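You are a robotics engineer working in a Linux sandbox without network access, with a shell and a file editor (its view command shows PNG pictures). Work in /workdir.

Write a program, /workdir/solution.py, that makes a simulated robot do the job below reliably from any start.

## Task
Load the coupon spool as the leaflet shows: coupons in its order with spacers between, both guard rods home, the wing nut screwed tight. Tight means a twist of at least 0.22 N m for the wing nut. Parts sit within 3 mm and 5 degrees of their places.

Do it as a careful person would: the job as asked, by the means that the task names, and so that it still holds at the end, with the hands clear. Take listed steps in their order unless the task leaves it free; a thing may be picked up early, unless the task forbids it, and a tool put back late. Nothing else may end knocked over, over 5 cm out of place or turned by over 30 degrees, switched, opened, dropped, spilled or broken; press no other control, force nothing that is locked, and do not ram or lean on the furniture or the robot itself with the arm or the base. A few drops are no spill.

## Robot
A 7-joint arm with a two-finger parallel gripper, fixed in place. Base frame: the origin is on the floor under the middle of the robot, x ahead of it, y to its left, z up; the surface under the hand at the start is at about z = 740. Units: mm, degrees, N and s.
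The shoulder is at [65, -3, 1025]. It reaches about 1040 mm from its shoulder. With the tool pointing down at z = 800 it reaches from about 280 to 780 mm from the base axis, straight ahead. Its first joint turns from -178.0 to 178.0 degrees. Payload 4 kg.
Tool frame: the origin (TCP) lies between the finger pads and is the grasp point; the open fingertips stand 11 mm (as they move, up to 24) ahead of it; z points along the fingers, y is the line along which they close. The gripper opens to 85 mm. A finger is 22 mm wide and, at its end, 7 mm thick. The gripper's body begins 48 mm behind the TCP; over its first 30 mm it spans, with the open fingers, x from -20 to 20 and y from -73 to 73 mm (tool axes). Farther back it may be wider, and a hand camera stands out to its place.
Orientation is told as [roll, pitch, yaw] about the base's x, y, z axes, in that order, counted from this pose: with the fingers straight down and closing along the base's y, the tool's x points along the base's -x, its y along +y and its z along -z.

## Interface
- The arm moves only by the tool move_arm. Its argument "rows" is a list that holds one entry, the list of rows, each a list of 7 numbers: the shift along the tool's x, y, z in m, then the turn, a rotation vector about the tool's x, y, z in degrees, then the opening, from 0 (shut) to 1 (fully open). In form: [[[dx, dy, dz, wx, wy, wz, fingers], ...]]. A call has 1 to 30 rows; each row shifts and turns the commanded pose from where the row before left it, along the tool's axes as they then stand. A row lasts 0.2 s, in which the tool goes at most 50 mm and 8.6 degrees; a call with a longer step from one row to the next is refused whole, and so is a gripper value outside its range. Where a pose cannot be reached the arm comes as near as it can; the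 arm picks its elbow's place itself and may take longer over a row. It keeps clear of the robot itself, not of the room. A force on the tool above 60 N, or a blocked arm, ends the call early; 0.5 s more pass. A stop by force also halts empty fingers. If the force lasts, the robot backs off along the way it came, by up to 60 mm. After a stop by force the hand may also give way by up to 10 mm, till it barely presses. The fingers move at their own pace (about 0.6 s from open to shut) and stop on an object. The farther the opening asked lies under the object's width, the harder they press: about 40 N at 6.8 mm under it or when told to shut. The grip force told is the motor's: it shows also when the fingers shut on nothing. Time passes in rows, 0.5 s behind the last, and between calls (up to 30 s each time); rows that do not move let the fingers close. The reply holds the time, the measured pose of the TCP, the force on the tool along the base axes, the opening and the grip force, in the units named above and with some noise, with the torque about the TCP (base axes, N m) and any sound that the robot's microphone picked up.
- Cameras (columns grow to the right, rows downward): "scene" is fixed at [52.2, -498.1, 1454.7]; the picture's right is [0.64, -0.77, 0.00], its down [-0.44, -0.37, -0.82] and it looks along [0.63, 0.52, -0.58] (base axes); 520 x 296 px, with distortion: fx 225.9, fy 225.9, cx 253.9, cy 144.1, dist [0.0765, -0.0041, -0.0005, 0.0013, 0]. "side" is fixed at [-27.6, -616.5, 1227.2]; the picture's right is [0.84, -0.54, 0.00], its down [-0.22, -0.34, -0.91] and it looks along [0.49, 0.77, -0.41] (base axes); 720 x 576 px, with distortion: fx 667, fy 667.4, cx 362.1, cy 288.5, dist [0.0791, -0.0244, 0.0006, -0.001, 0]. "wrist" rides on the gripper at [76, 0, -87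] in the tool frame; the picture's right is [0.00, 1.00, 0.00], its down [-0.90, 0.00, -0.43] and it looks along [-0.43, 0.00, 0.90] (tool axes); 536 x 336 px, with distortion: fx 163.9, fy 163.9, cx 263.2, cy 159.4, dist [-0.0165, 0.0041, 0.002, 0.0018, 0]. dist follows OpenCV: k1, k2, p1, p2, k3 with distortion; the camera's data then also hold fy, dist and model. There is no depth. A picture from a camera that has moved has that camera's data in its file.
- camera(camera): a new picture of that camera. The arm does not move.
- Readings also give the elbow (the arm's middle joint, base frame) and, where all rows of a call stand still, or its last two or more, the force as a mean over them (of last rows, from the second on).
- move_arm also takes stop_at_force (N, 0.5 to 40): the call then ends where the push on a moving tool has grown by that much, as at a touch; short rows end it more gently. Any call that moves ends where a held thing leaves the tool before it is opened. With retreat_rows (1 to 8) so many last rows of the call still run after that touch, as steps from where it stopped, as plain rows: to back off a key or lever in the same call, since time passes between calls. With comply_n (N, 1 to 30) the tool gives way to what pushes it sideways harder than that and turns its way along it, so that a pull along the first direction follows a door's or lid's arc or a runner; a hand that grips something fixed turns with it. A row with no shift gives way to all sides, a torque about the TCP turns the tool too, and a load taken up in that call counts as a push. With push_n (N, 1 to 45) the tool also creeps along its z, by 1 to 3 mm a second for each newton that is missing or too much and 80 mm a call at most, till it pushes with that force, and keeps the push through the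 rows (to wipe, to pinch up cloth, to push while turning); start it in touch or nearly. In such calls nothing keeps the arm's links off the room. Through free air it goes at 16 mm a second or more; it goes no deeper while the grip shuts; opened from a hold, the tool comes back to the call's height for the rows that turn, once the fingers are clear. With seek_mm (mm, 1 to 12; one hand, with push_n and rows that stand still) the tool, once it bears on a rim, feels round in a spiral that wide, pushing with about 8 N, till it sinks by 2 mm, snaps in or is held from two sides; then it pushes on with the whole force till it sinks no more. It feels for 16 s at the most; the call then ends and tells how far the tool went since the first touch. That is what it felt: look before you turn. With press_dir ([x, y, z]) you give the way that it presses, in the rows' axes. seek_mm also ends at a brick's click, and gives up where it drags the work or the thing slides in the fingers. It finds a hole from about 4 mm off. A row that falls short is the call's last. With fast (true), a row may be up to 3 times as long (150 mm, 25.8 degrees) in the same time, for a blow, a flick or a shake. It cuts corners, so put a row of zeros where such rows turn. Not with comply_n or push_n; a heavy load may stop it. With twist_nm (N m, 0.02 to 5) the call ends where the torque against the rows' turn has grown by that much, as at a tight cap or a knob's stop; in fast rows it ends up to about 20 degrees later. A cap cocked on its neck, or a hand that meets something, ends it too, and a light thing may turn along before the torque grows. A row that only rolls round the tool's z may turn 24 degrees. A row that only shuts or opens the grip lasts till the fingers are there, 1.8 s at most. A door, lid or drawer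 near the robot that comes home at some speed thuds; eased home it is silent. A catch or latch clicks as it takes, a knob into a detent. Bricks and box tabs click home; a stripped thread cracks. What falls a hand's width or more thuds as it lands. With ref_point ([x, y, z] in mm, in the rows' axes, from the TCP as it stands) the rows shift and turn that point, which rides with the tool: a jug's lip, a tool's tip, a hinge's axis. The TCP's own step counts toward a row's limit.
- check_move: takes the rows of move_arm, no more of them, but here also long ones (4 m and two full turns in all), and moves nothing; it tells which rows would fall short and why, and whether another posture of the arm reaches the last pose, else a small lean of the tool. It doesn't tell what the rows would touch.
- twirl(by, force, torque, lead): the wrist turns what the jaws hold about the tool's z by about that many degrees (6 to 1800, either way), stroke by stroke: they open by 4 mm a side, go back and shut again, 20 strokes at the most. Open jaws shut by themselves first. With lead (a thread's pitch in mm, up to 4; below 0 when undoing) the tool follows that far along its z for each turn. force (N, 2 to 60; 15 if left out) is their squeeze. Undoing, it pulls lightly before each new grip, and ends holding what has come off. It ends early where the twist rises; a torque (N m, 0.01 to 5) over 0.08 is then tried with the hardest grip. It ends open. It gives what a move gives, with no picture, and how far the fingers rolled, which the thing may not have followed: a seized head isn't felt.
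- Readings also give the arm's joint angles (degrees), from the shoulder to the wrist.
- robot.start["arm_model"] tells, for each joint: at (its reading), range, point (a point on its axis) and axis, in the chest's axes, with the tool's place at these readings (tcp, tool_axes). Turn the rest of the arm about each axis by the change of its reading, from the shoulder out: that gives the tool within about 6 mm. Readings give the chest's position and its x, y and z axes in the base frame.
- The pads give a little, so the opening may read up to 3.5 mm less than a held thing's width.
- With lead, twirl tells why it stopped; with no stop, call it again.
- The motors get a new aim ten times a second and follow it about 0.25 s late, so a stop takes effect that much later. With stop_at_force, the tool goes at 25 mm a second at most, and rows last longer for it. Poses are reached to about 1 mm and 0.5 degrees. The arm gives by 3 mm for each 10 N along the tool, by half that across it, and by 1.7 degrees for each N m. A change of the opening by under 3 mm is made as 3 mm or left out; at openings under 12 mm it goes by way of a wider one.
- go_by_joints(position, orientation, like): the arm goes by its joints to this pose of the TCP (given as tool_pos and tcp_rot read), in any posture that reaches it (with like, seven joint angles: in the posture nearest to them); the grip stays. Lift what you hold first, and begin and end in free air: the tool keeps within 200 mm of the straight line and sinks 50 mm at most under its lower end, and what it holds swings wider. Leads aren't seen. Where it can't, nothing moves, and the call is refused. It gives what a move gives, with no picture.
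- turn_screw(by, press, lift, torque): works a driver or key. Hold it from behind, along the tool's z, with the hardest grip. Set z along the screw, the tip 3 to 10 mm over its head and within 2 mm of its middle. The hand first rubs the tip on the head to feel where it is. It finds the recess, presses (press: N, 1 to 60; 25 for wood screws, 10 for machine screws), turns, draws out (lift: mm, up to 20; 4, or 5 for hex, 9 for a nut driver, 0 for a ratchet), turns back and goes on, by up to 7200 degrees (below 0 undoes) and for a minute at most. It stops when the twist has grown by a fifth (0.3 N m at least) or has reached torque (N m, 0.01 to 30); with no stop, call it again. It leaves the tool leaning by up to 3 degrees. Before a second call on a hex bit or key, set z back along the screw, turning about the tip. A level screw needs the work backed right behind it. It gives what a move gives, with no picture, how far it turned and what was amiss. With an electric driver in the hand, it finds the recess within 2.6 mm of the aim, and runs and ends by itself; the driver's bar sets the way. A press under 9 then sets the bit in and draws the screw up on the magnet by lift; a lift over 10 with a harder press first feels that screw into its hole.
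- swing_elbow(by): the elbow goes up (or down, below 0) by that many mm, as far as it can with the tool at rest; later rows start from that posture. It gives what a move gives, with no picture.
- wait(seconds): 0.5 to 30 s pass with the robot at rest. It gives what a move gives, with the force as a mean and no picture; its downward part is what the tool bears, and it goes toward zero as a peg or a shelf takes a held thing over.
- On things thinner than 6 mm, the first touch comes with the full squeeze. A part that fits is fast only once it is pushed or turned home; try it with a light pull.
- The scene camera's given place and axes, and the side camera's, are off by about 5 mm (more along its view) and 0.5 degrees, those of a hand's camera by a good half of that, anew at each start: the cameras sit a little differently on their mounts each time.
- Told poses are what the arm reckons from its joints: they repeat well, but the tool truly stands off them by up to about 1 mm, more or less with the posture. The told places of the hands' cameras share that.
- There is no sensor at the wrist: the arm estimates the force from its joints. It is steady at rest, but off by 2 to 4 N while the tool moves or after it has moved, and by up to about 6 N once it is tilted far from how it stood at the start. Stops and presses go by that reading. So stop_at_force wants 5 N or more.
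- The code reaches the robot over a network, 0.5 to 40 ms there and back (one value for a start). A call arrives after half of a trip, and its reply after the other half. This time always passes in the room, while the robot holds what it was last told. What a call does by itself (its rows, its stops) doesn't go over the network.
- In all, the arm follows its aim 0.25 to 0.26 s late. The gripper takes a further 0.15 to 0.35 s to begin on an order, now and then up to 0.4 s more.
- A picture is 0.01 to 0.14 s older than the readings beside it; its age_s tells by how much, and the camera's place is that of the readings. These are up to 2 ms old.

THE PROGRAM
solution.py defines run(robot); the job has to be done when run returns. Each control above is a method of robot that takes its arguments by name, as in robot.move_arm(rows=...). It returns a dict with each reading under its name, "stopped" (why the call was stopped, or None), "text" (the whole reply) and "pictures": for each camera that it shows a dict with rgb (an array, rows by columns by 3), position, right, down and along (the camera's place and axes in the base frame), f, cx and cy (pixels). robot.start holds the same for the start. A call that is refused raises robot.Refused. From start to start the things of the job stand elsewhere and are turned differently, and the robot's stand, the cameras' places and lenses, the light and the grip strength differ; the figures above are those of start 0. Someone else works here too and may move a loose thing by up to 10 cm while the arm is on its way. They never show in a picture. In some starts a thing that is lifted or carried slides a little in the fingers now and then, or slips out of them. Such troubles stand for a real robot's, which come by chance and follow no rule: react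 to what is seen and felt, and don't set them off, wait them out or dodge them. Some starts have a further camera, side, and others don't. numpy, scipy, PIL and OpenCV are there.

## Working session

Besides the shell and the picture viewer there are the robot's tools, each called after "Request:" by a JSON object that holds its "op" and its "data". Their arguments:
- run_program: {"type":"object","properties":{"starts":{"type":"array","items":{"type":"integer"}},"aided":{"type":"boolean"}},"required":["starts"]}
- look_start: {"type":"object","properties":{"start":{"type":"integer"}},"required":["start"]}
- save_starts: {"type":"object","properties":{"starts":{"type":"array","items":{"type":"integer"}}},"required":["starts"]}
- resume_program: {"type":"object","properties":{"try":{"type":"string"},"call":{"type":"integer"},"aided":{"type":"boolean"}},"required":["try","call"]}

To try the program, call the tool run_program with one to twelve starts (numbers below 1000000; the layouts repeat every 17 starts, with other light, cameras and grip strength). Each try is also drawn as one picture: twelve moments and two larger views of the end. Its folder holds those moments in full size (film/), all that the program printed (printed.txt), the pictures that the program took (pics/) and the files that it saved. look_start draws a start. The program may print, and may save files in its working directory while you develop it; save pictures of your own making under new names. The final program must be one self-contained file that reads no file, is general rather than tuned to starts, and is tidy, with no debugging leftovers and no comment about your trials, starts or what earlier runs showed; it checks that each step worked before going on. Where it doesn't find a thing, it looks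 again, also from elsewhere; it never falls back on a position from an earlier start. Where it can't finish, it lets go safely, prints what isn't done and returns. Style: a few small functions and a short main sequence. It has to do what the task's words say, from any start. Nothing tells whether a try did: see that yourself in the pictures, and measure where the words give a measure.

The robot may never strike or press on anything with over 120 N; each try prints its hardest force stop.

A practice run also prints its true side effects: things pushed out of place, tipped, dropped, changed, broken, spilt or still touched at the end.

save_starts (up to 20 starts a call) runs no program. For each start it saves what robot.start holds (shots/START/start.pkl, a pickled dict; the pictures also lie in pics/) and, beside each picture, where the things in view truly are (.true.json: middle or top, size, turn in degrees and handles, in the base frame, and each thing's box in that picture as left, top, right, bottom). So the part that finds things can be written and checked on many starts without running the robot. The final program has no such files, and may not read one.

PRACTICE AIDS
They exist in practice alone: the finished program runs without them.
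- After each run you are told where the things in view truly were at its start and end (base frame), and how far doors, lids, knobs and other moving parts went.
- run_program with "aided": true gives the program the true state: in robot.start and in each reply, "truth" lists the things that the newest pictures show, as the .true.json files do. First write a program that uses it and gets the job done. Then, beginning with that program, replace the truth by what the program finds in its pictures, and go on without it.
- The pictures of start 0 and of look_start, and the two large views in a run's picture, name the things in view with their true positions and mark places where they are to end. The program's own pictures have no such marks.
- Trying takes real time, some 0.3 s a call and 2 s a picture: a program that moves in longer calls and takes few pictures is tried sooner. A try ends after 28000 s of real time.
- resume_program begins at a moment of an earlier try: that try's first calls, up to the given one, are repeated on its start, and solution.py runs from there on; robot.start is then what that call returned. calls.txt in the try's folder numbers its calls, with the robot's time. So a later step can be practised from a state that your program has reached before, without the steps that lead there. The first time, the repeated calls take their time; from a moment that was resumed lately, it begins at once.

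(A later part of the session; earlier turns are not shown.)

```bash
cd /workdir && cat src/a_geom.py src/b_view.py
```

```text
"""Loads the coupon spool as its leaflet shows, guided by the wrist camera.

Every part has a simple solid model. Parts are found in a top-down map of the
bench and then measured by fitting the model's edges to close pictures, on the
bench as well as in the hand. Units: mm, degrees, N. Poses are 4 x 4 matrices.
"""
from collections import namedtuple
from contextlib import suppress
from dataclasses import dataclass
from functools import lru_cache
from itertools import product

import cv2
import numpy as np
from numpy.linalg import inv, norm
from scipy.spatial import ConvexHull
from scipy.spatial.transform import Rotation

# The coupons with their colours, from the bottom up as the leaflet shows them.
LEAFLET_ORDER = {"copper": "orange", "scaled": "black", "brass": "yellow", "coated": "green", "aluminium": "white"}
STEPS = [name for coupon in LEAFLET_ORDER for name in (coupon, "spacer")] + ["bar", "rod", "rod", "nut"]

FIXTURES = ["base", "board", "holder", "leaflet"]

BENCH = 740.0
PLATE, COLLAR, POST = 16.0, 30.5, 155.0     # heights on the spool base
ROD_HOLE, SHAFT = 60.0, 130.0               # from the post to a guard rod; the length under its head
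PEG, HOLDER_SLOT = 22.0, (30.0, 0, 134.0)   # where coupons and rods are kept
SHOULDER = np.array([60.0, 0.0, 1025.0])
UPPER_ARM, FOREARM, WRIST = 420.8, 314.4, 310.0     # from the shoulder to elbow, wrist joint and TCP
REACH = (262.0, 715.0)                      # usable span from shoulder to wrist
MAX_SPIN = 160.0                            # hand's heading against the arm's
CLEAR = POST + 30                           # over the bench, where hand and load pass everything
LIFT = 45.0                                 # straight up, till a part is free of its peg or holder
NUT_START, PITCH = 143.0, 1.25               # where the nut rests on the thread; how far a turn takes it
JAMMED = 11.0                               # the slope at which the top bar wedges on post and rod
BAR_LEAD = 2.5                              # by how much the nut drags the top bar round as it tightens
TIGHT = 0.6                                 # N m; the task's 0.22, and a margin for the rough reading
RIGHTING = 60.0                             # the hand's lean as it stands a lying part up
UP = np.array([0.0, 0.0, 1.0])


class Trouble(Exception):
    """A step went wrong, but may be tried again."""


class Blocked(Trouble):
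    """The robot's own stand is in the arm's way."""


# ---------------------------------------------------------------- geometry

def pose(at=(0, 0, 0), turn=(0, 0, 0)):
    """The pose with this origin and rotation vector."""
    result = np.eye(4)
    result[:3, :3] = Rotation.from_rotvec(turn, degrees=True).as_matrix()
    result[:3, 3] = at
    return result


def numbers(frame):
    """Origin and rotation vector of a pose, as six numbers."""
    return np.r_[frame[:3, 3], Rotation.from_matrix(frame[:3, :3]).as_rotvec(degrees=True)]


def placed(frame, points):
    return np.asarray(points) @ frame[:3, :3].T + frame[:3, 3]


def around(span, step):
    return np.arange(-span, span + step / 2, step)


def raised(frame, height):
    return pose(height * UP) @ frame


def nudged(frame, change):
    """The pose shifted along, and turned in place about, the room's axes by six numbers."""
    return pose(frame[:3, 3] + change[:3], change[3:]) @ pose(-frame[:3, 3]) @ frame


def every_turn(frame, step):
    return [frame @ pose(turn=turn * UP) for turn in range(-90, 90, step)]


def bearing(vector):
    return np.degrees(np.arctan2(vector[1], vector[0]))


def wrap(angle, period=360):
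    return (angle + period / 2) % period - period / 2


def hand_pose(at, heading, lean=0.0):
    """Fingers down, camera towards heading; a lean swings the fingers that way."""
    return pose(at, heading * UP) @ pose(turn=(0, -lean, 0)) @ pose(turn=(180, 0, 0))


def heading_of(tool):
    return bearing(tool[:3, 1]) + 90


class Solid:
    """A convex body whose edges are sampled in short pieces."""

    def __init__(self, corners, piece=2.0, hollow=False):
        hull, self.hollow = ConvexHull(corners), hollow
        self.faces = hull.equations
        self.planes = np.unique(hull.equations.round(5), axis=0)
        pieces = []
        for i, k in product(range(len(hull.simplices)), range(3)):
            j = hull.neighbors[i, k]
            bend = self.faces[i, :3] @ self.faces[j, :3]
            if j > i and bend < 0.9999:
                a, b = hull.points[np.delete(hull.simplices[i], k)]
                n = int(np.ceil(norm(b - a) / piece))
                pieces += [(a + (b - a) * (m + 0.5) / n, (b - a) / n, (i, j), bend < 0.8) for m in range(n)]
        self.points, self.steps, self.sides, self.sharp = map(np.array, zip(*pieces))

    def edges(self, eye):
        """Middles and lengthwise steps of the edges that face eye, and which of them are mere creases."""
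        front = (self.faces @ np.r_[eye, 1] > 0)[self.sides]
        shown = (front[:, 0] != front[:, 1]) | (front[:, 0] & self.sharp)
        return self.points[shown], self.steps[shown], front[shown].all(1) != self.hollow

    def hides(self, points, eye, margin):
        """Which of the points lie behind this body, grown by margin."""
        a = points @ self.planes[:, :3].T + self.planes[:, 3] - margin
        b = self.planes @ np.r_[eye, 1] - margin
        cut = a / np.where(np.abs(a - b) < 1e-9, 1e-9, a - b)
        return np.where(a > b, cut, 0).max(1).clip(0) < np.where(a <= b, cut, 1).min(1).clip(None, 1)

    def gap(self, points):
        """A lower bound of the distance to the nearest of the points."""
        return (points @ self.planes[:, :3].T + self.planes[:, 3]).max(1).min()


def block(xs, ys, zs, piece=2.0):
    return Solid(list(product(xs, ys, zs)), piece)


def cylinder(radius, low, high, x=0.0, y=0.0, **options):
    angles = np.radians(np.arange(0, 360, 10))
    return Solid([(x + radius * np.cos(a), y + radius * np.sin(a), z) for a in angles for z in (low, high)], **options)


def hole(radius, face, x=0.0):
    """A hole's rim in the face at this height: a plug that barely stands out."""
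    return cylinder(radius, face - 2, face + 0.02, x, hollow=True)


def fingertips(width):
    """How far the fingertips stand ahead of the TCP at this opening."""
    return 57.15 * np.sqrt(1 - (width / 114.3 - 0.1) ** 2) - 32.9


@lru_cache(maxsize=None)
def hand_solids(width):
    """Fingers and palm, then gripper body, wrist and the two camera housings."""
    tip, half, solids = fingertips(width), width / 2, []
    for side in (-1, 1):
        def level(x, inner, outer, z):
            return list(product((-x, x), (side * inner, side * outer), (z,)))
        solids += [Solid(level(11, half, half + 7, tip) + level(11, half, half + 7, tip - 38), 5),
                   Solid(level(8, half + 6, half + 11, tip - 11) + level(14, half + 6, half + 24, tip - 40), 5),
                   Solid(level(20, half + 1, half + 31, tip - 37) + level(20, 8, 73, -90), 8)]
    return solids + [block((-20, 20), (-40, 40), (-80, -48), 8), cylinder(40, -145, -78, piece=30),
                     cylinder(49, -360, -145, piece=40), block((-60, 102), (-20, 20), (-122, -72), 8),
                     block((0, 90), (-48, 48), (-175, -138), 12)]


@dataclass(eq=False)
class Kind:
    """A kind of thing in its own axes; z runs along its hole or shaft."""
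    solids: list
    colour: str
    size: tuple             # its outline from above: length and width, or a diameter
    holds: tuple = ()       # where it can be gripped, the best place first
    thick: float = 0.0      # what it adds to the stack
    round: bool = False
    lying: tuple = ()       # if it can lie on its side: the radius that it rests on, and the tilts of its axis


# The pads meet the part at frame and close along one of the ways (angles about its z); the tips reach depth lower.
Hold = namedtuple("Hold", "width frame depth ways")
ANY_WAY, ACROSS, ALONG = range(0, 360, 15), (90, 270), (0, 180)
WING = [(7, 1), (11, 2.5), (22, 12.3), (21.3, 22), (14.5, 22.6), (7, 9)]
PEGS = [(-42, -43), (42, -43), (-84, 43), (0, 43), (84, 43)]
KINDS = {
    name: Kind([cylinder(24.75, 0, 5), hole(5.8, 5)], colour, (48,), [Hold(48, pose(2.5 * UP), 8, ANY_WAY)], 5, True)
    for name, colour in LEAFLET_ORDER.items()
} | {
    "spacer": Kind([cylinder(11.8, 0, 14), hole(5.7, 14)], "white", (23,),
                   [Hold(23, pose(7 * UP), 5.5, ANY_WAY), Hold(14, pose(7 * UP, (0, 90, 0)), 5.5, ALONG)],
                   14, True, (11.5, [90])),
    "bar": Kind([block((-75.5, 75.5), (-16, 16), (0, 10)), hole(5.7, 10), hole(4.7, 10, ROD_HOLE),
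                 hole(4.7, 10, -ROD_HOLE)], "red", (152, 32),
                [Hold(32, pose((x, 0, 5)), 3.5, ACROSS) for x in (0, -20, 20, -40, 40, -60, 60)], 10),
    "rod": Kind([cylinder(7.9, 0, 16), cylinder(3.9, -SHAFT, 0.5, piece=4)], "black", (17,),
                [Hold(16, pose(9 * UP), 7, ANY_WAY)]
                + [Hold(7.5, pose(-z * UP, (0, skew, 0)), 4, ALONG)
                   for skew in (0, -25, 25) for z in (55, 25, 90, 120)],
                0, True, (8, [90])),
    "nut": Kind([cylinder(8.7, 0, 11.7), hole(4.5, 11.7)]
                + [Solid([(s * x, y, z) for x, z in WING for y in (-2.1, 2.1)]) for s in (-1, 1)], "yellow", (44, 22),
                [Hold(18, pose(6 * UP), 3, ACROSS), Hold(44, pose(17.5 * UP), 8, ALONG),
                 Hold(16, pose(8 * UP, (0, 90, 0)), 7, ALONG)], 0, False, (9.5, [90, 120])),
    "base": Kind([block((-80, 80), (-42, 42), (PLATE - 0.3, PLATE), 3), cylinder(11.5, 15, COLLAR),
                  cylinder(4.8, 29, 132, piece=4), cylinder(3.9, 131, POST - 1.5),
                  hole(5.7, PLATE, ROD_HOLE), hole(5.7, PLATE, -ROD_HOLE)], "any", (160, 84)),
    "holder": Kind([block((-55, 55), (-28, 28), (0, 40), 3)], "any", (114, 60)),
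    "board": Kind([block((-120, 120), (-80, 80), (0, 8), 4)]
                  + [cylinder(radius, 8, top, *peg, piece=8) for peg in PEGS for radius, top in ((11, PEG), (4, 28))],
                  "any", (240, 160)),
    "leaflet": Kind([Solid([(x, y, z) for x in (-210, 210) for y, z in ((-8, 0), (186, 0), (119, 265))], 4)],
                    "bulky", (420, 20)),
}


@dataclass(eq=False)
class Thing:
    name: str
    pose: np.ndarray

    @property
    def kind(self):
        return KINDS[self.name]

    @property
    def at(self):
        return self.pose[:3, 3]

    @property
    def middle(self):
        return (self.pose @ self.kind.holds[0].frame)[:3, 3] if self.kind.holds else self.at

    @property
    def upright(self):
        return self.pose[2, 2] > 0.7


def points_of(solids, frame):
    return placed(frame, np.vstack([s.points for s in solids]))


def gap_between(solids, frame, thing):
    """The clearance between a thing and these solids, which stand at frame."""
    between = inv(thing.pose) @ frame
    mine, its = points_of(solids, between), points_of(thing.kind.solids, inv(between))[::3]
    return min([s.gap(mine) for s in thing.kind.solids] + [s.gap(its) for s in solids])


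def floor_under(point, things):
    """The height of the bench under the point, or of the fixture or the part of the stack that stands there."""
    floors = [BENCH]
    for thing in things:
        top = thing.at[2] + thing.kind.solids[0].points[:, 2].max()
        if thing.name in ("board", "base", "holder") or thing.kind.thick and BENCH + COLLAR < top < point[2]:
            floors += [top] * bool((np.abs(placed(inv(thing.pose), point)[:2]) < np.divide(thing.kind.size, 2)).all())
    return max(floors)


# ---------------------------------------------------------------- measuring in pictures

CAMERA_ON_TOOL = pose((76.3, 0, -87.3)) @ pose(turn=(0, -25.48, 0)) @ pose(turn=(0, 0, 90))
MOUNT_DOUBT = np.array([3, 3, 3, 0.3, 0.3, 0.3])
ON_BENCH = np.array([8, 8, 0.01, 0.01, 0.01, 8])     # doubts about a pose, as six numbers


class View:
    """A wrist picture. mount, shared by all views, corrects the camera's told pose."""

    def __init__(self, picture, width, mount, held=None):
        self.rgb = picture["rgb"].astype(np.float32)
        self.width, self.mount = int(round(width)), mount
        self.told = pose(picture["position"])
        self.told[:3, :3] = Rotation.from_matrix(
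            np.column_stack([picture[k] for k in ("right", "down", "along")])).as_matrix()
        self.tool = self.told @ inv(CAMERA_ON_TOOL)
        self.load = [Thing(held.name, self.tool @ held.pose)] if held else []
        self.focal = np.array([picture["f"], picture.get("fy", picture["f"])])
        self.centre = np.array([picture["cx"], picture["cy"]])
        self.distortion = picture.get("dist", np.zeros(5))
        light = cv2.GaussianBlur((self.rgb / 255) ** 2, (0, 0), 0.6)      # edges are true in linear light
        gain = 16 / np.sqrt(cv2.GaussianBlur(light.mean(2), (0, 0), 4)[..., None] + 0.01)
        self.slopes = [cv2.Sobel(light, cv2.CV_32F, *order) * gain for order in ((1, 0), (0, 1))]

    @property
    def camera(self):
        return self.told @ pose(self.mount[:3], self.mount[3:])

    def pixels(self, points, camera=None):
        seen = placed(inv(self.camera if camera is None else camera), points)
        x, y = np.moveaxis((seen[..., :2] / seen[..., 2:].clip(1)).clip(-3, 3), -1, 0)
        k1, k2, p1, p2, k3 = self.distortion
        r2 = x * x + y * y
        radial = 1 + r2 * (k1 + r2 * (k2 + r2 * k3))
        return self.centre + self.focal * np.stack([x * radial + 2 * p1 * x * y + p2 * (r2 + 2 * x * x),
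                                                    y * radial + 2 * p2 * x * y + p1 * (r2 + 2 * y * y)], -1)

    def outline(self, thing, others):
        """The thing's visible edge points (own axes), their normals and weights (pixels of outline)."""
        eye = self.camera[:3, 3]
        own_eye = placed(inv(thing.pose), eye)
        points, steps, crease = map(np.concatenate, zip(*(s.edges(own_eye) for s in thing.kind.solids)))
        world = placed(thing.pose, points)
        pixels = self.pixels(world)
        shown = (pixels > 4).all(1) & (pixels < np.array(self.rgb.shape[1::-1]) - 5).all(1)
        screens = [(thing.kind.solids, thing.pose, -0.1), (hand_solids(self.width)[:7], self.tool, 1.0)]
        screens += [(o.kind.solids, o.pose, 0.5) for o in others + self.load
                    if o is not thing and norm((o.at - thing.at)[:2]) < 220]
        for solids, frame, margin in screens:
            for solid in solids:
                shown[shown] = ~solid.hides(placed(inv(frame), world[shown]), placed(inv(frame), eye), margin)
        along = self.pixels(placed(thing.pose, points + steps))[shown] - pixels[shown]
        length = norm(along, axis=1) + 1e-9
        faint = np.where(crease[shown], 0.05 if thing.kind.colour == "black" else 0.4, 1)
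        telling = np.where(points[shown, 2] < 1 - SHAFT, 5, 1)      # only its tip shows how a rod slopes
        return points[shown], along[:, ::-1] * [-1, 1] / length[:, None], length * faint * telling

    def contrast(self, pixels, normals):
        """The change of colour per pixel across the edges; one row for each normal."""
        dx, dy = (cv2.remap(s, pixels.astype(np.float32), None, cv2.INTER_CUBIC) for s in self.slopes)
        return norm(dx * normals[:, None, :1] + dy * normals[:, None, 1:], axis=2)

    def nearest_edges(self, pixels, normals, span):
        """How far along each normal the picture's edge lies, and how clear it is (0 to 1)."""
        shifts = np.arange(-span - 0.5, span + 0.6, 0.5)
        profile = self.contrast(pixels[:, None] + shifts[:, None] * normals[:, None], normals)
        inner = profile[:, 1:-1]
        peak = (inner >= profile[:, :-2]) & (inner > profile[:, 2:])
        best = np.argmax(peak * np.sqrt(inner) * np.exp(-1.4 * (shifts[1:-1] / span) ** 2), 1)
        rows = np.arange(len(best))
        a, b, c = (profile[rows, best + k] for k in range(3))
        shift = shifts[best + 1] + 0.25 * ((a - c) / np.minimum(a - 2 * b + c, -1e-6)).clip(-1, 1)
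        return shift, peak[rows, best] * ((b - 3) / 12).clip(0, 1)


def edge_equations(thing, view, others, span):
    """Weighted equations that move the thing (6 unknowns) and the camera (6) onto the edges."""
    points, normals, length = view.outline(thing, others)
    if len(points) < 5:
        return np.zeros((0, 12)), np.zeros(0)
    world, camera = placed(thing.pose, points), view.camera
    pixels = view.pixels(world)
    shift, clear = view.nearest_edges(pixels, normals, span)
    nudges = 0.05 * np.eye(6)
    moved = ([view.pixels(placed(nudged(thing.pose, d), points), camera) for d in nudges]
             + [view.pixels(world, camera @ pose(d[:3], d[3:])) for d in nudges])
    slopes = ((np.array(moved) - pixels) * normals).sum(2).T / 0.05
    weight = np.sqrt(clear * length / (1 + (3 * shift / span) ** 2))
    return slopes * weight[:, None], shift * weight


def fit(things, views, others, doubt=ON_BENCH, spans=(4, 3, 2, 1.5, 1.5), calibrate=False):
    """Moves the things, and with calibrate the camera's mount, till their edges match."""
    gone, mount = np.zeros((len(things), 6)), views[0].mount
    stiff = np.r_[np.tile(1 / doubt, len(things)), 1 / MOUNT_DOUBT if calibrate else np.full(6, 1e4)]
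    for span in spans:
        left, right = [np.diag(stiff)], [-stiff * np.r_[gone.ravel(), mount * calibrate]]
        for (i, thing), view in product(enumerate(things), views):
            slopes, shift = edge_equations(thing, view, others, span)
            rows = np.zeros((len(shift), len(stiff)))
            rows[:, 6 * i:6 * i + 6], rows[:, -6:] = slopes[:, :6], slopes[:, 6:]
            left.append(rows)
            right.append(shift)
        step = np.linalg.lstsq(np.vstack(left), np.concatenate(right), rcond=None)[0].reshape(-1, 6)
        for thing, change in zip(things, step):
            thing.pose = nudged(thing.pose, change)
        gone += step[:-1]
        mount += step[-1] * calibrate


def evidence(thing, views, others):
    """How much of the thing's outline the pictures bear out, and how much of it should show (pixels)."""
    sums = np.zeros(2)
    for view in views:
        points, normals, length = view.outline(thing, others)
        if len(points) >= 5:
            shift, clear = view.nearest_edges(view.pixels(placed(thing.pose, points)), normals, 1.5)
            sums += length @ (np.sqrt(clear) * (np.abs(shift) < 0.8)), length.sum()
    return sums


def quality(thing, views, others):
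    """The share of the thing's visible edges that the pictures bear out."""
    found, total = evidence(thing, views, others)
    return found / max(total, 25)


def enough(name):
    """The quality at which a thing counts as seen; a rod's shiny shaft and the grey holder have faint edges."""
    return 0.3 if name in ("rod", "holder") else 0.42


def search(thing, views, others, heading=0.0, **ranges):
    """Moves the thing to the best of a grid of shifts (x, y, z) and turns (rx, ry, rz), x towards heading.

    Returns how much the pictures speak for it there.
    """
    grid = np.array(list(product(*(ranges.get(k, [0.0]) for k in ("x", "y", "z", "rx", "ry", "rz")))))
    grid = placed(pose(turn=heading * UP), grid.reshape(-1, 2, 3)).reshape(-1, 6)
    turns = Rotation.from_rotvec(grid[:, 3:], degrees=True).as_matrix()
    score = -1e-3 * norm(grid, axis=1)
    for view in views:
        points, normals, length = view.outline(thing, others)
        for batch in np.array_split(np.arange(len(grid)), len(grid) // 100 + 1) if len(points) >= 5 else []:
            moved = np.einsum("kij,nj->nki", turns[batch], points @ thing.pose[:3, :3].T) + grid[batch, :3] + thing.at
            score[batch] += length @ (np.sqrt(view.contrast(view.pixels(moved), normals).clip(2, 30)) - 2.8)
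    thing.pose = nudged(thing.pose, grid[np.argmax(score)])
    return score.max()


def settled(thing, others):
    """The thing; a lying rod has sunk till its head and its shaft rest on what is under them."""
    if thing.name == "rod" and not thing.upright:
        height = floor_under(thing.middle, others) + thing.kind.lying[0]
        level = pose((*thing.middle[:2], height), (bearing(thing.pose[:3, 2]) + 90) * UP)
        rise = max(np.arctan2(floor_under(placed(level, (0, far, 0)), others) + 4 - height, far)
                   for far in range(40, 140, 11))
        thing.pose = level @ pose(turn=(90 + np.degrees(rise), 0, 0)) @ inv(thing.kind.holds[0].frame)
    return thing


def locate(thing, views, others, reach, guesses=(), swing=None):
    """Measures a resting thing within reach (and swing) of its pose, or of the best guess. Returns the quality."""
    others = [t for t in others if t is not thing]
    trials = [settled(Thing(thing.name, guess), others) for guess in guesses or [thing.pose]]
    shifts = around(reach, reach / 5)
    turns = around(swing or reach, 2) if len(trials) == 1 or thing.name == "rod" else [0]
    best = max(trials, key=lambda t: search(t, views, others, x=shifts, y=shifts,
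                                            rz=[0] if t.kind.round and t.upright else turns))
    search(settled(best, others), views, others, x=around(1.2, 0.6), y=around(1.2, 0.6),
           rz=[0] if best.kind.round and best.upright else around(1, 0.5))
    tilt = 3 * (best.name == "nut" and not best.upright)
    fit([best], views, others, ON_BENCH + [0, 0, 0, tilt, tilt, 0], (2, 2, 1.5, 1.5))
    thing.pose = best.pose
    return quality(best, views, others)


def resting_poses(thing, others):
    """The ways in which a thing may stand or lie about where it is."""
    kind = thing.kind
    spot = np.r_[thing.middle[:2], floor_under(thing.middle, others) if kind.holds else BENCH]
    if not kind.lying:
        flat = pose(spot, bearing(thing.pose[:3, 0]) * UP)
        over_pegs = thing.name in LEAFLET_ORDER and BENCH < spot[2] < BENCH + PLATE - 1
        return [flat, raised(flat, BENCH + PEG - spot[2])] if over_pegs else [flat]
    radius, tilts = kind.lying
    return ([] if thing.name == "rod" else every_turn(pose(spot), 180 if kind.round else 15)) + [
        pose(spot + radius * UP, turn * UP) @ pose(turn=(tilt, 0, 0)) @ inv(kind.holds[0].frame)
        for turn in ANY_WAY for tilt in tilts]
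```

```bash
cd /workdir && cat src/c_arm.py src/d_map.py
```

```text
# ---------------------------------------------------------------- moving the arm

def to_polar(tool):
    """A pose as the wrist's distance and bearing from the arm's axis, height, spin and tilt."""
    wrist, heading = placed(tool, -WRIST * UP) - SHOULDER, heading_of(tool)
    tilt = numbers(inv(hand_pose((0, 0, 0), heading)) @ tool)[3:]
    return np.r_[norm(wrist[:2]), bearing(wrist), tool[2, 3], wrap(heading - bearing(wrist)), tilt]


def from_polar(out, azimuth, height, spin, *tilt):
    wrist = placed(pose(SHOULDER, azimuth * UP), (out, 0, 0))
    tool = hand_pose(wrist, azimuth + spin) @ pose(turn=tilt) @ pose(WRIST * UP)
    return raised(tool, height - tool[2, 3])


def in_reach(tool):
    """The pose, shifted towards or away from the arm's axis as far as the reach demands."""
    wrist = placed(tool, -WRIST * UP) - SHOULDER
    out = np.sqrt(max(np.clip(norm(wrist), *REACH) ** 2 - wrist[2] ** 2, 0))
    return pose(np.r_[wrist[:2] * (out / norm(wrist[:2]) - 1), 0]) @ tool


def wrist_joints(tool):
    """The last three joint angles at this pose, with the elbow over the line from shoulder to wrist."""
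    wrist = placed(tool, -WRIST * UP) - SHOULDER
    span = norm(wrist)
    pitch = np.arccos(wrist[2] / span) + np.arccos((span ** 2 + FOREARM ** 2 - UPPER_ARM ** 2) / (2 * span * FOREARM))
    forearm = pose(turn=bearing(wrist) * UP) @ pose(turn=(0, np.degrees(pitch), 0))
    return Rotation.from_matrix((forearm.T @ tool @ pose(turn=180 * UP))[:3, :3]).as_euler("ZYZ", degrees=True)


def reachable(tool):
    if not np.allclose(in_reach(tool), tool) or abs(to_polar(tool)[3]) > MAX_SPIN:
        return False
    swivel, bend, roll = wrist_joints(tool)
    return abs(swivel) < 130 and 14 < bend < 110 and abs(roll) < MAX_SPIN


def sampled(curve, step):
    """Poses along curve(0) to curve(1), close enough to be one row each; the last one twice."""
    marks = [curve(s) for s in np.linspace(0, 1, 9)]
    strides = np.array([numbers(inv(a) @ b) for a, b in zip(marks, marks[1:])])
    count = 8 * max(norm(strides[:, :3], axis=1).max() / step, norm(strides[:, 3:], axis=1).max() / 8)
    return [curve(s) for s in np.linspace(0, 1, int(count) + 2)[1:]] + [marks[-1]]


def line(start, end, step=35):
    change = numbers(inv(start) @ end)
    return sampled(lambda s: start @ pose(s * change[:3], s * change[3:]), step)


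class Arm:
    """The robot, moved by poses. Rows add to the commanded pose, which aim keeps track of."""

    def __init__(self, robot):
        self.robot, self.reading = robot, robot.start
        self.aim, self.opening = self.tool, 85.0

    @property
    def tool(self):
        frame = pose(self.reading["tool_pos"])
        frame[:3, :3] = Rotation.from_euler("xyz", self.reading["tcp_rot"], degrees=True).as_matrix() * [-1, 1, -1]
        return frame

    @property
    def width(self):
        return self.reading["width"]

    def rows(self, path):
        """The rows that lead from aim through the poses, in the robot's tenths, and where each ends."""
        rows, passed = [], [self.aim]
        for target in path:
            stride = numbers(inv(passed[-1]) @ target).round(1)
            rows.append(np.r_[stride[:3] / 1000, stride[3:], self.opening / 85].tolist())
            passed.append(passed[-1] @ pose(stride[:3], stride[3:]))
        return [rows], passed

    def follow(self, path, **options):
        """Goes through the poses. Returns why the arm was stopped, or None."""
        for first in range(0, len(path), 30):
            rows, passed = self.rows(path[first:first + 30])
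            self.reading, self.aim = self.robot.move_arm(rows=rows, **options), passed[-1]
            stopped = self.reading["stopped"] or "out of reach" * ("out of reach" in self.reading["text"])
            if stopped:
                way = [p for a, b in zip(passed, passed[1:]) for p in line(a, b, 0.5)]
                nearest = min(way, key=lambda p: norm(numbers(inv(p) @ self.tool)))
                self.aim = nearest if "on the row's line" in stopped else self.tool
                if "left the tool" in stopped:
                    raise Trouble("the part slipped out of the fingers")
                return stopped
        return None

    def move(self, path):
        """Goes through poses in free air, then draws aim towards the measured pose."""
        stopped = self.follow(path)
        if stopped:
            raise (Blocked if "robot's body" in stopped else Trouble)(f"the arm was stopped: {stopped}")
        off, play = numbers(inv(self.aim) @ self.tool), np.repeat([1.5, 0.5], 3)
        off -= 0.9 * off.clip(-play, play)
        self.aim = self.aim @ pose(off[:3], off[3:])
        if norm(off) > 6:
            raise Trouble("the arm fell short of its aim")

    def slide(self, target, step=35):
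        self.move(line(self.aim, target, step))

    def feel(self, target, force=7):
        """Goes slowly towards target and stops at a touch. Returns how far short it ended."""
        self.follow(line(self.aim, target, 5), stop_at_force=force)
        return norm(self.tool[:3, 3] - target[:3, 3])

    def arc(self, start, end):
        """Poses from start to end round the arm's axis. The wrist is not wound up, nor spun while it leans far."""
        first, last, roll = to_polar(start), to_polar(end), self.reading["joint angles"][6]
        first[3] = roll + wrap(first[3] - roll)
        upright = [p * (np.arange(7) < 4) for p in (first, last) if abs(p[5]) > 30 and abs(last[3] - first[3]) > 20]
        marks = [first, *upright, last]
        return [p for a, b in zip(marks, marks[1:]) for p in sampled(lambda s: from_polar(*(a + s * (b - a))), 40)]

    def unwind(self):
        """Swings the elbow back over the line from shoulder to wrist; long ways let it drift aside."""
        turn, pitch, swivel, *_ = self.reading["joint angles"]
        if abs(swivel) > 18 and abs(pitch) > 12 and abs(turn - to_polar(self.tool)[1]) < 70:
            self.reading = self.robot.swing_elbow(by=100)

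    def set_opening(self, opening):
        self.opening = float(np.clip(opening, 0, 85))
        self.follow([self.aim])

    def twist(self):
        """The torque about the upright, at rest."""
        return self.robot.wait(seconds=0.5)["wrist_torque"][2]

# ---------------------------------------------------------------- finding things on the bench

MAP_STEP = 2.5
MAP_CELLS = np.mgrid[-100:920:MAP_STEP, -900:900:MAP_STEP].transpose(1, 2, 0)
TO_TINTS = np.array([[0.4, 0.4, 0.4], [3, -3, 0], [1.5, 1.5, -3]], np.float32).T / 3     # light, red, yellow
PALETTE = [("bench", -0.02, 0, 0), ("grey", -0.05, 0.16, -0.04), ("white", 0.12, 0.16, -0.03),
           ("black", -0.22, 0.16, -0.04), ("red", -0.12, 1.15, 0.55), ("orange", -0.04, 0.6, 0.7),
           ("yellow", -0.16, 0.22, 0.33), ("yellow", 0.06, 0.3, 0.68), ("green", -0.02, -0.4, 0.08)]


def top_view(views, height):
    """The median tints at this height, as seen from above, less the bench's own."""
    points = np.dstack([MAP_CELLS, np.full(MAP_CELLS.shape[:2], height)])
    layers = np.empty((len(views), *points.shape), np.float32)
    for view, layer in zip(views, layers):
        tints, hand = np.log(view.rgb + 12) @ TO_TINTS, np.zeros(view.rgb.shape[:2], np.uint8)
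        for body in ([placed(view.tool, s.points) for s in hand_solids(view.width)[:7]]
                     + [points_of(t.kind.solids, t.pose) for t in view.load]):
            cv2.fillConvexPoly(hand, cv2.convexHull(view.pixels(body).astype(np.int32)), 1)
        tints[cv2.dilate(hand, np.ones((9, 9))) > 0] = np.nan
        pixels = np.vstack([view.pixels(strip) for strip in np.array_split(points, 12)]).astype(np.float32)
        layer[:] = cv2.remap(tints, pixels, None, cv2.INTER_LINEAR, borderValue=[np.nan] * 3)
        rays = points - view.camera[:3, 3]
        layer[norm(rays[..., :2], axis=2) > -1.4 * rays[..., 2]] = np.nan
    layers.sort(0)
    count = np.isfinite(layers).sum(0, keepdims=True)
    tints = sum(np.take_along_axis(layers, k, 0)[0] for k in ((count - 1).clip(0) // 2, count // 2)) / 2
    seen = tints[count[0, ..., 0] > 0]
    return tints - np.median(seen[seen[:, 1] < np.percentile(seen[:, 1], 30)], 0)


def colour_map(views, clutter):
    """A mask for each colour on the bench top, seen from above; "any" is all but the bare bench."""
    tints = top_view(views, BENCH + 15)
    unlike = [norm(tints - np.float32(tint), axis=2) for _, *tint in PALETTE]
    masks = {entry[0]: np.zeros(tints.shape[:2], bool) for entry in PALETTE}
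    for (colour, *_), here in zip(PALETTE, unlike == np.min(unlike, 0)):
        masks[colour] |= here
    bare = cv2.erode(np.uint8(masks["bench"]), np.ones((5, 5)))
    outline = max(cv2.findContours(bare, cv2.RETR_EXTERNAL, cv2.CHAIN_APPROX_SIMPLE)[0], key=cv2.contourArea)
    top = (cv2.fillConvexPoly(bare * 0, cv2.convexHull(outline), 1) > 0) & np.isfinite(tints[..., 0])
    masks["any"] = ~masks["bench"]
    masks["bulky"] = grown(~grown(masks["bench"], 20), 20)
    return {colour: mask & top & (clutter is None or ~clutter) for colour, mask in masks.items()}


def grown(mask, margin):
    return cv2.dilate(np.uint8(mask), np.ones((int(2 * margin / MAP_STEP) + 1,) * 2)) > 0


def footprints(things, margin):
    """The cells that the things cover."""
    mask = np.zeros(MAP_CELLS.shape[:2], np.uint8)
    for thing in things:
        corners = (points_of(thing.kind.solids, thing.pose)[:, :2] - MAP_CELLS[0, 0]) / MAP_STEP
        cv2.fillConvexPoly(mask, cv2.convexHull(corners[:, ::-1].round().astype(np.int32)), 1)
    return grown(mask, margin)


def likely_spots(inside, outside, size):
    """The six poses, with their merits, at which an outline of this size best parts the two masks."""
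    offsets = around(MAP_STEP * (norm(size) // (2 * MAP_STEP) + 6), MAP_STEP)
    cells, half = np.dstack(np.meshgrid(offsets, offsets, 0, indexing="ij")), np.divide(size, 2)
    merit, angles = np.full(inside.shape, -1.0), np.zeros(inside.shape)
    for angle in range(0, 180 if len(size) == 2 else 1, 5):
        spots = np.abs(placed(pose(turn=-angle * UP), cells)[..., :2])
        beyond = (spots - half).max(2) if len(size) == 2 else norm(spots, axis=2) - half
        match = sum(cv2.filter2D(np.float32(mask), -1, band / band.sum(), borderType=cv2.BORDER_CONSTANT)
                    for mask, band in ((inside, np.abs(beyond + 5) < 4), (outside, np.abs(beyond - 7) < 4))) - 1
        angles[match > merit] = angle
        merit = np.maximum(merit, match)
    for _ in range(6):
        cell = np.unravel_index(merit.argmax(), merit.shape)
        spot = pose((*MAP_CELLS[cell], BENCH), angles[cell] * UP)
        yield spot if spot[:3, 1] @ spot[:3, 3] > 0 else spot @ pose(turn=180 * UP), merit[cell]
        merit[norm(MAP_CELLS - MAP_CELLS[cell], axis=2) < 20] = -1


def best_views(views, thing, others):
    """The three views that show most of the thing's outline, and from steeply above."""
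    def worth(view):
        sight = view.camera[:3, 3] - thing.at
        return view.outline(thing, others)[2].sum() * sight[2] / norm(sight)

    return sorted(views, key=worth)[-3:]


def candidates(name, masks, found):
    """Where to look for a thing: where its colour shows; white things also all over the base and the stack."""
    kind, bases = KINDS[name], [t for t in found if t.name == "base"]
    taken = [t for t in found if t.at[2] < BENCH + PEG + 4 and not (kind.holds and t.name in ("board", "base"))]
    plate = footprints(bases, 8) & masks["white"]
    ground = masks["bench"] | masks["grey"] | plate if kind.holds else masks["bench"]
    yield from likely_spots(masks[kind.colour] & ~plate & ~footprints(taken, 4),
                            ~masks[kind.colour] if name in LEAFLET_ORDER else ground, kind.size)
    for base, x, y in product(bases if kind.colour == "white" else [], around(72, 18), around(36, 18)):
        yield base.pose @ pose((x, y, 0)), 0.2
    stack = [t for t in found if t.kind.thick and t.at[2] > BENCH + COLLAR - 2]
    for top, way in product(stack[-1:] if name == "spacer" else [], ANY_WAY[::3]):
        yield top.pose @ pose(turn=way * UP) @ pose((18, 0, top.kind.thick)), 0.2


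def clashes(thing, others):
    return any(gap_between(thing.kind.solids, thing.pose, t) < -3.5 for t in others if t.name != "leaflet")


def find_one(name, views, masks, found):
    """The likeliest thing of this name that is not among those found, or None."""
    for holder, side in product([t for t in found if t.name == "holder" and name == "rod"], (-1, 1)):
        rod = Thing(name, holder.pose @ pose(np.multiply(HOLDER_SLOT, (side, 1, 1))))
        if all(norm(t.at - rod.at) > 20 for t in found) and locate(rod, best_views(views, rod, found), found, 6) > 0.5:
            return rod
    kind = KINDS[name]
    best, least = None, 0.68 if kind.holds else 0.42
    for spot, merit in candidates(name, masks, found):
        if merit < 0.15:
            continue
        guesses = resting_poses(Thing(name, spot), found)
        thing = Thing(name, guesses[0])
        support = locate(thing, best_views(views, thing, found), found, 9, guesses)
        if support + merit / 2 > least and (not kind.holds or support > enough(name) and not clashes(thing, found)):
            best, least = thing, support + merit / 2
        if least > 0.92:
            break
    return best


def find_things(views, masks, names, known=()):
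    """Small things are looked for after large ones, and black ones last, when the shadows are accounted for."""
    found = list(known)
    for name in sorted(names, key=lambda name: (KINDS[name].colour == "black", name == "spacer")):
        found += filter(None, [find_one(name, views, masks, found)])
    return found[len(known):]
```

```bash
cd /workdir && cat src/e_plan.py
```

```text
# ---------------------------------------------------------------- planning

# A hold taken in one way and at one lean, with so much spare opening and the hand shifted aside along the pads.
Grip = namedtuple("Grip", "hold way lean spare aside", defaults=(0, 16, 0))
DETOUR = 400        # the cost of a grip after which the part must be laid down and taken again


class Cell:
    """The arm, and what is known about the things around it."""

    def __init__(self, robot):
        self.arm, self.mount = Arm(robot), np.zeros(6)
        self.loose = []         # on the bench, the spool base among them
        self.fitted = {}        # on the spool, each with its pose on the base
        self.held = None        # in the hand, with its pose in the tool's axes
        self.grip = None        # how it is held
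        self.origin = None      # where it was picked up
        self.clutter = None     # map cells that hold what is no part of the job
        self.free = []          # spots of bare bench
        self.failed = []        # poses of the tool at which something went wrong

    @property
    def things(self):
        return self.loose + list(self.fitted)

    @property
    def base(self):
        return self.named("base")[0]

    def named(self, *names):
        return [t for t in self.things if t.name in names]

    def look(self):
        picture = self.arm.robot.camera(camera="wrist")["pictures"]["wrist"]
        return View(picture, self.arm.width, self.mount, self.held)


def clearance(tool, opening, things):
    """The least room between the hand at this pose and the things or the bench."""
    hand = hand_solids(int(opening))
    gaps = [gap_between(hand, tool, t) for t in things if norm((t.at - tool[:3, 3])[:2]) < 420]
    return min(gaps + [points_of(hand[2:3] + hand[5:], tool)[:, 2].min() - BENCH])


def crowding(tools, opening, things):
    """A cost for the hand coming close to things at these poses."""
    room = min(clearance(tool, opening, things) for tool in tools)
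    return 3 * max(0, 12 - room) if room > 1.5 else np.inf


def strain(cell, tool, rise):
    """A cost for how awkward the pose is for the arm, which must also reach rise above it."""
    _, _, _, spin, _, lean, _ = to_polar(tool)
    if lean < -42 or not reachable(tool) or not reachable(raised(tool, rise)):
        return np.inf
    failures = sum(norm((tool - failed)[:2, 3]) < 60 and norm(numbers(inv(failed) @ tool)[3:]) < 20
                   for failed in cell.failed)
    swivel = max(0, abs(wrist_joints(tool)[0]) - 70)
    return max(lean, -1.3 * lean) + lean ** 2 / 70 + abs(spin) / 20 + swivel / 2 + 20 * failures


def cheapest(options, rough, extra):
    """The least sum of two costs, and its option. extra is worked out only where it can matter."""
    least, best = np.inf, None
    for cost, option in sorted(((rough(option), option) for option in options), key=lambda pair: pair[0]):
        if cost < least:
            cost += extra(option)
        if cost < least:
            least, best = cost, option
    return least, best


def seat(cell, name):
    """Where the next part of this name belongs on the base, and from how far above that it goes on."""
    if name == "rod":
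        foot = np.array([ROD_HOLE * (-1) ** sum(t.name == "rod" for t in cell.fitted), 0, PLATE])
        mouth = placed(cell.fitted[cell.named("bar")[0]], (foot[0], 0, KINDS["bar"].thick))
        return pose(mouth, np.degrees(np.cross(UP, mouth - foot) / norm(mouth - foot))), SHAFT
    level = NUT_START if name == "nut" else COLLAR + sum(t.kind.thick for t in cell.fitted)
    return pose(level * UP), POST - level


def place_pose(cell, load, turn, depth):
    """The tool's pose that has the load, turned about its axis, this deep on the post or in the bar."""
    place, entry = seat(cell, load.name)
    return cell.base.pose @ place @ pose((entry - depth) * UP, turn * UP) @ inv(load.pose)


def plan_place(cell, load, grip):
    """The cost of the easiest way to put the load on, and the turn that it then has."""
    depth = SHAFT - 14 if load.name == "rod" else 11
    return cheapest(ALONG if load.name == "bar" else ANY_WAY,
                    lambda turn: strain(cell, place_pose(cell, load, turn, depth), depth + 25),
                    lambda turn: crowding([place_pose(cell, load, turn, depth)], grip.hold.width + 10,
                                          cell.named("base", "holder", "leaflet") + list(cell.fitted)[-3:]))


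def righting_cost(load):
    """A cost for how far from upright the hand can stand the load; it settles by itself from there."""
    cosine = (hand_pose((0, 0, 0), 0, RIGHTING) @ load.pose)[2, 2]
    tilt = np.degrees(np.arccos(np.clip(abs(cosine) if load.name == "spacer" else cosine, -1, 1)))
    return 2 * tilt if tilt < 36 and load.name in ("spacer", "nut") else np.inf


def plan_set_down(cell):
    """The tool's pose that stands the held part up on a free spot, or else lays it ready for a better grip."""
    def tools_for(option):
        tool = pose((*option[:2], 0), option[2] * UP) @ leaning
        part = Thing(load.name, tool @ load.pose)
        turn, lean = (180, 56) if load.name == "rod" else (0, -32)
        return [tool] + [hand_pose(part.middle + 10 * UP, bearing(part.pose[:3, 2]) + turn, lean)] * (not stands)

    def extra(option):
        tools = tools_for(option)
        room = min(gap_between(load.kind.solids, tools[0] @ load.pose, t) for t in cell.things)
        return np.inf if room < 20 else max(0, 70 - room) + crowding(
            [raised(tool, height) for tool in tools for height in (0, 60)], cell.grip.hold.width + 12, cell.things)

    load, stands = cell.held, righting_cost(cell.held) < np.inf
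    leans = [RIGHTING] if stands else sorted(range(-32, 57, 8), key=abs)
    leaning = min((hand_pose((0, 0, 0), 0, lean) for lean in leans),
                  key=lambda tool: round(abs((tool @ load.pose)[2, 2] - (not load.kind.lying)), 1))
    leaning = raised(leaning, BENCH + 2 - lowest_point(cell, leaning))
    spots = sorted(cell.free, key=lambda spot: norm(spot - cell.base.at[:2]))[:60]
    _, best = cheapest([(*spot, heading) for spot in spots for heading in ANY_WAY],
                       lambda option: sum(strain(cell, tool, CLEAR) for tool in tools_for(option)), extra)
    if not best:
        raise Trouble(f"there is no room to set the {load.name} down")
    return tools_for(best)[0]


def closing_line(thing, grip):
    return (thing.pose @ grip.hold.frame @ pose(turn=grip.way * UP))[:3, 0]


def grip_pose(cell, thing, grip):
    """The tool's pose for this grip, with the fingertips clear of what the thing rests on."""
    middle, sin = (thing.pose @ grip.hold.frame)[:3, 3], np.sin(np.radians(grip.lean))
    depth = min(grip.hold.depth, middle[2] - floor_under(middle, cell.loose) - 1.2)
    aside = 11 * sin * abs(sin) + grip.aside    # a lean brings the thing towards the pads' lower corner
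    ahead = (depth - 11 * abs(sin) + aside * sin) / np.sqrt(1 - sin ** 2)
    tool = hand_pose(middle, bearing(closing_line(thing, grip)) + 90, grip.lean)
    return tool @ pose((aside, 0, ahead - fingertips(grip.hold.width)))


def sidestep(cell, thing):
    """The shortest free shift that brings a thing out from under the parts on the spool."""
    roof = footprints([t for t in cell.fitted if t.at[2] > thing.middle[2]], 5)
    others = [t for t in cell.things if t is not thing]
    for far, way in product(range(0, 150, 7), ANY_WAY):
        shift = placed(pose(turn=way * UP), (far, 0, min(far, 4)))
        steps = [Thing(thing.name, pose(share * shift) @ thing.pose) for share in np.linspace(1, 0, far // 7 + 2)[:-1]]
        if not (roof & footprints(steps[:1], 0)).any() and not (far and any(clashes(t, others) for t in steps)):
            return pose(shift)
    raise Trouble(f"the {thing.name} is caught under the spool")


def held_as(thing, tool):
    return Thing(thing.name, inv(tool) @ thing.pose)


def regrip_cost(thing, load, grip):
    """A cost for how the load lies in the hand; DETOUR if it must be laid down and taken again.

    A rod goes on if it is held by its head, with the shaft ahead and where the camera sees it.
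    """
    if load.name == "rod":
        slope = np.degrees(np.arctan2(-load.pose[0, 2], -load.pose[2, 2]))
        return abs(slope) if grip.hold is load.kind.holds[0] and -19 < slope < 41 else DETOUR
    return 0 if thing.upright else min(righting_cost(load), DETOUR)


def goes_on(thing, load, grip):
    """Whether the thing can go on the spool without being set down first."""
    return (thing.upright or thing.name == "rod") and regrip_cost(thing, load, grip) < DETOUR


def plan_grip(cell, thing):
    """The easiest grip by which the thing can be picked up, and if possible put on as it is then held."""
    def rough(grip):
        slant, tool = np.degrees(abs(closing_line(thing, grip)[2])), grip_pose(cell, thing, grip)
        unusual = 20 * np.log2(1 + [h is grip.hold for h in thing.kind.holds].index(True))
        return np.inf if slant > 31 else (strain(cell, tool, LIFT) + slant + unusual + 2 * (16 - grip.spare)
                                          + 4 * abs(grip.aside) + regrip_cost(thing, held_as(thing, tool), grip))

    def extra(grip):
        tool, opening = grip_pose(cell, thing, grip), grip.hold.width + grip.spare
        load, top = held_as(thing, tool), in_reach(raised(shift @ tool, CLEAR))
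        cost = crowding([raised(tool, 3), raised(tool, 16), raised(tool, 32)], opening, others)
        if cost == np.inf or not reachable(top):
            return np.inf
        way_out = line(raised(shift @ tool, LIFT), top, 60)[:-1]
        if min(gap_between(thing.kind.solids, p @ load.pose, t) for p in way_out for t in others) < 5:
            return np.inf
        cost += crowding([raised(shift @ tool, 3)] + way_out, opening, others) + norm((top - tool)[:2, 3]) / 3
        return cost + (min(plan_place(cell, load, grip)[0], DETOUR) if goes_on(thing, load, grip) else 0)

    shift, others = sidestep(cell, thing), [t for t in cell.things if t is not thing]
    for spares, asides in (([16], [0]), ([16, 7], [0, -5, 5])):
        _, grip = cheapest([Grip(hold, *choice) for hold in thing.kind.holds
                            for choice in product(hold.ways, range(-40, 65, 8), spares, asides)], rough, extra)
        if grip:
            return grip
    raise Trouble(f"there is no way to grip the {thing.name}")


def lowest_point(cell, tool):
    """How low the hand and its load hang at this pose."""
    points = [points_of(hand_solids(int(cell.arm.opening)), tool)]
    points += [points_of(cell.held.kind.solids, tool @ cell.held.pose)] if cell.held else []
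    return np.vstack(points)[:, 2].min()


def overhead(cell, tool, extra=0):
    """The pose above this one at which hand and load pass over post and rods."""
    return in_reach(raised(tool, max(0, BENCH + CLEAR + extra - lowest_point(cell, tool))))


def travel(cell, target):
    """Goes up, across and down to target, higher where the leaflet is in the way."""
    arm = cell.arm
    arc = [arm.aim] + arm.arc(overhead(cell, arm.aim), overhead(cell, target))
    for extra in (0, 50, 100):
        across = [overhead(cell, tool, extra) for tool in arc]
        if all(clearance(tool, arm.opening, cell.named("leaflet")) > 15 for tool in across[1:-2]):
            break
    marks = [arm.aim] + across + [target]
    arm.move([tool for a, b in zip(marks, marks[1:]) for tool in line(a, b, 45)[:-1]] + [target])
```

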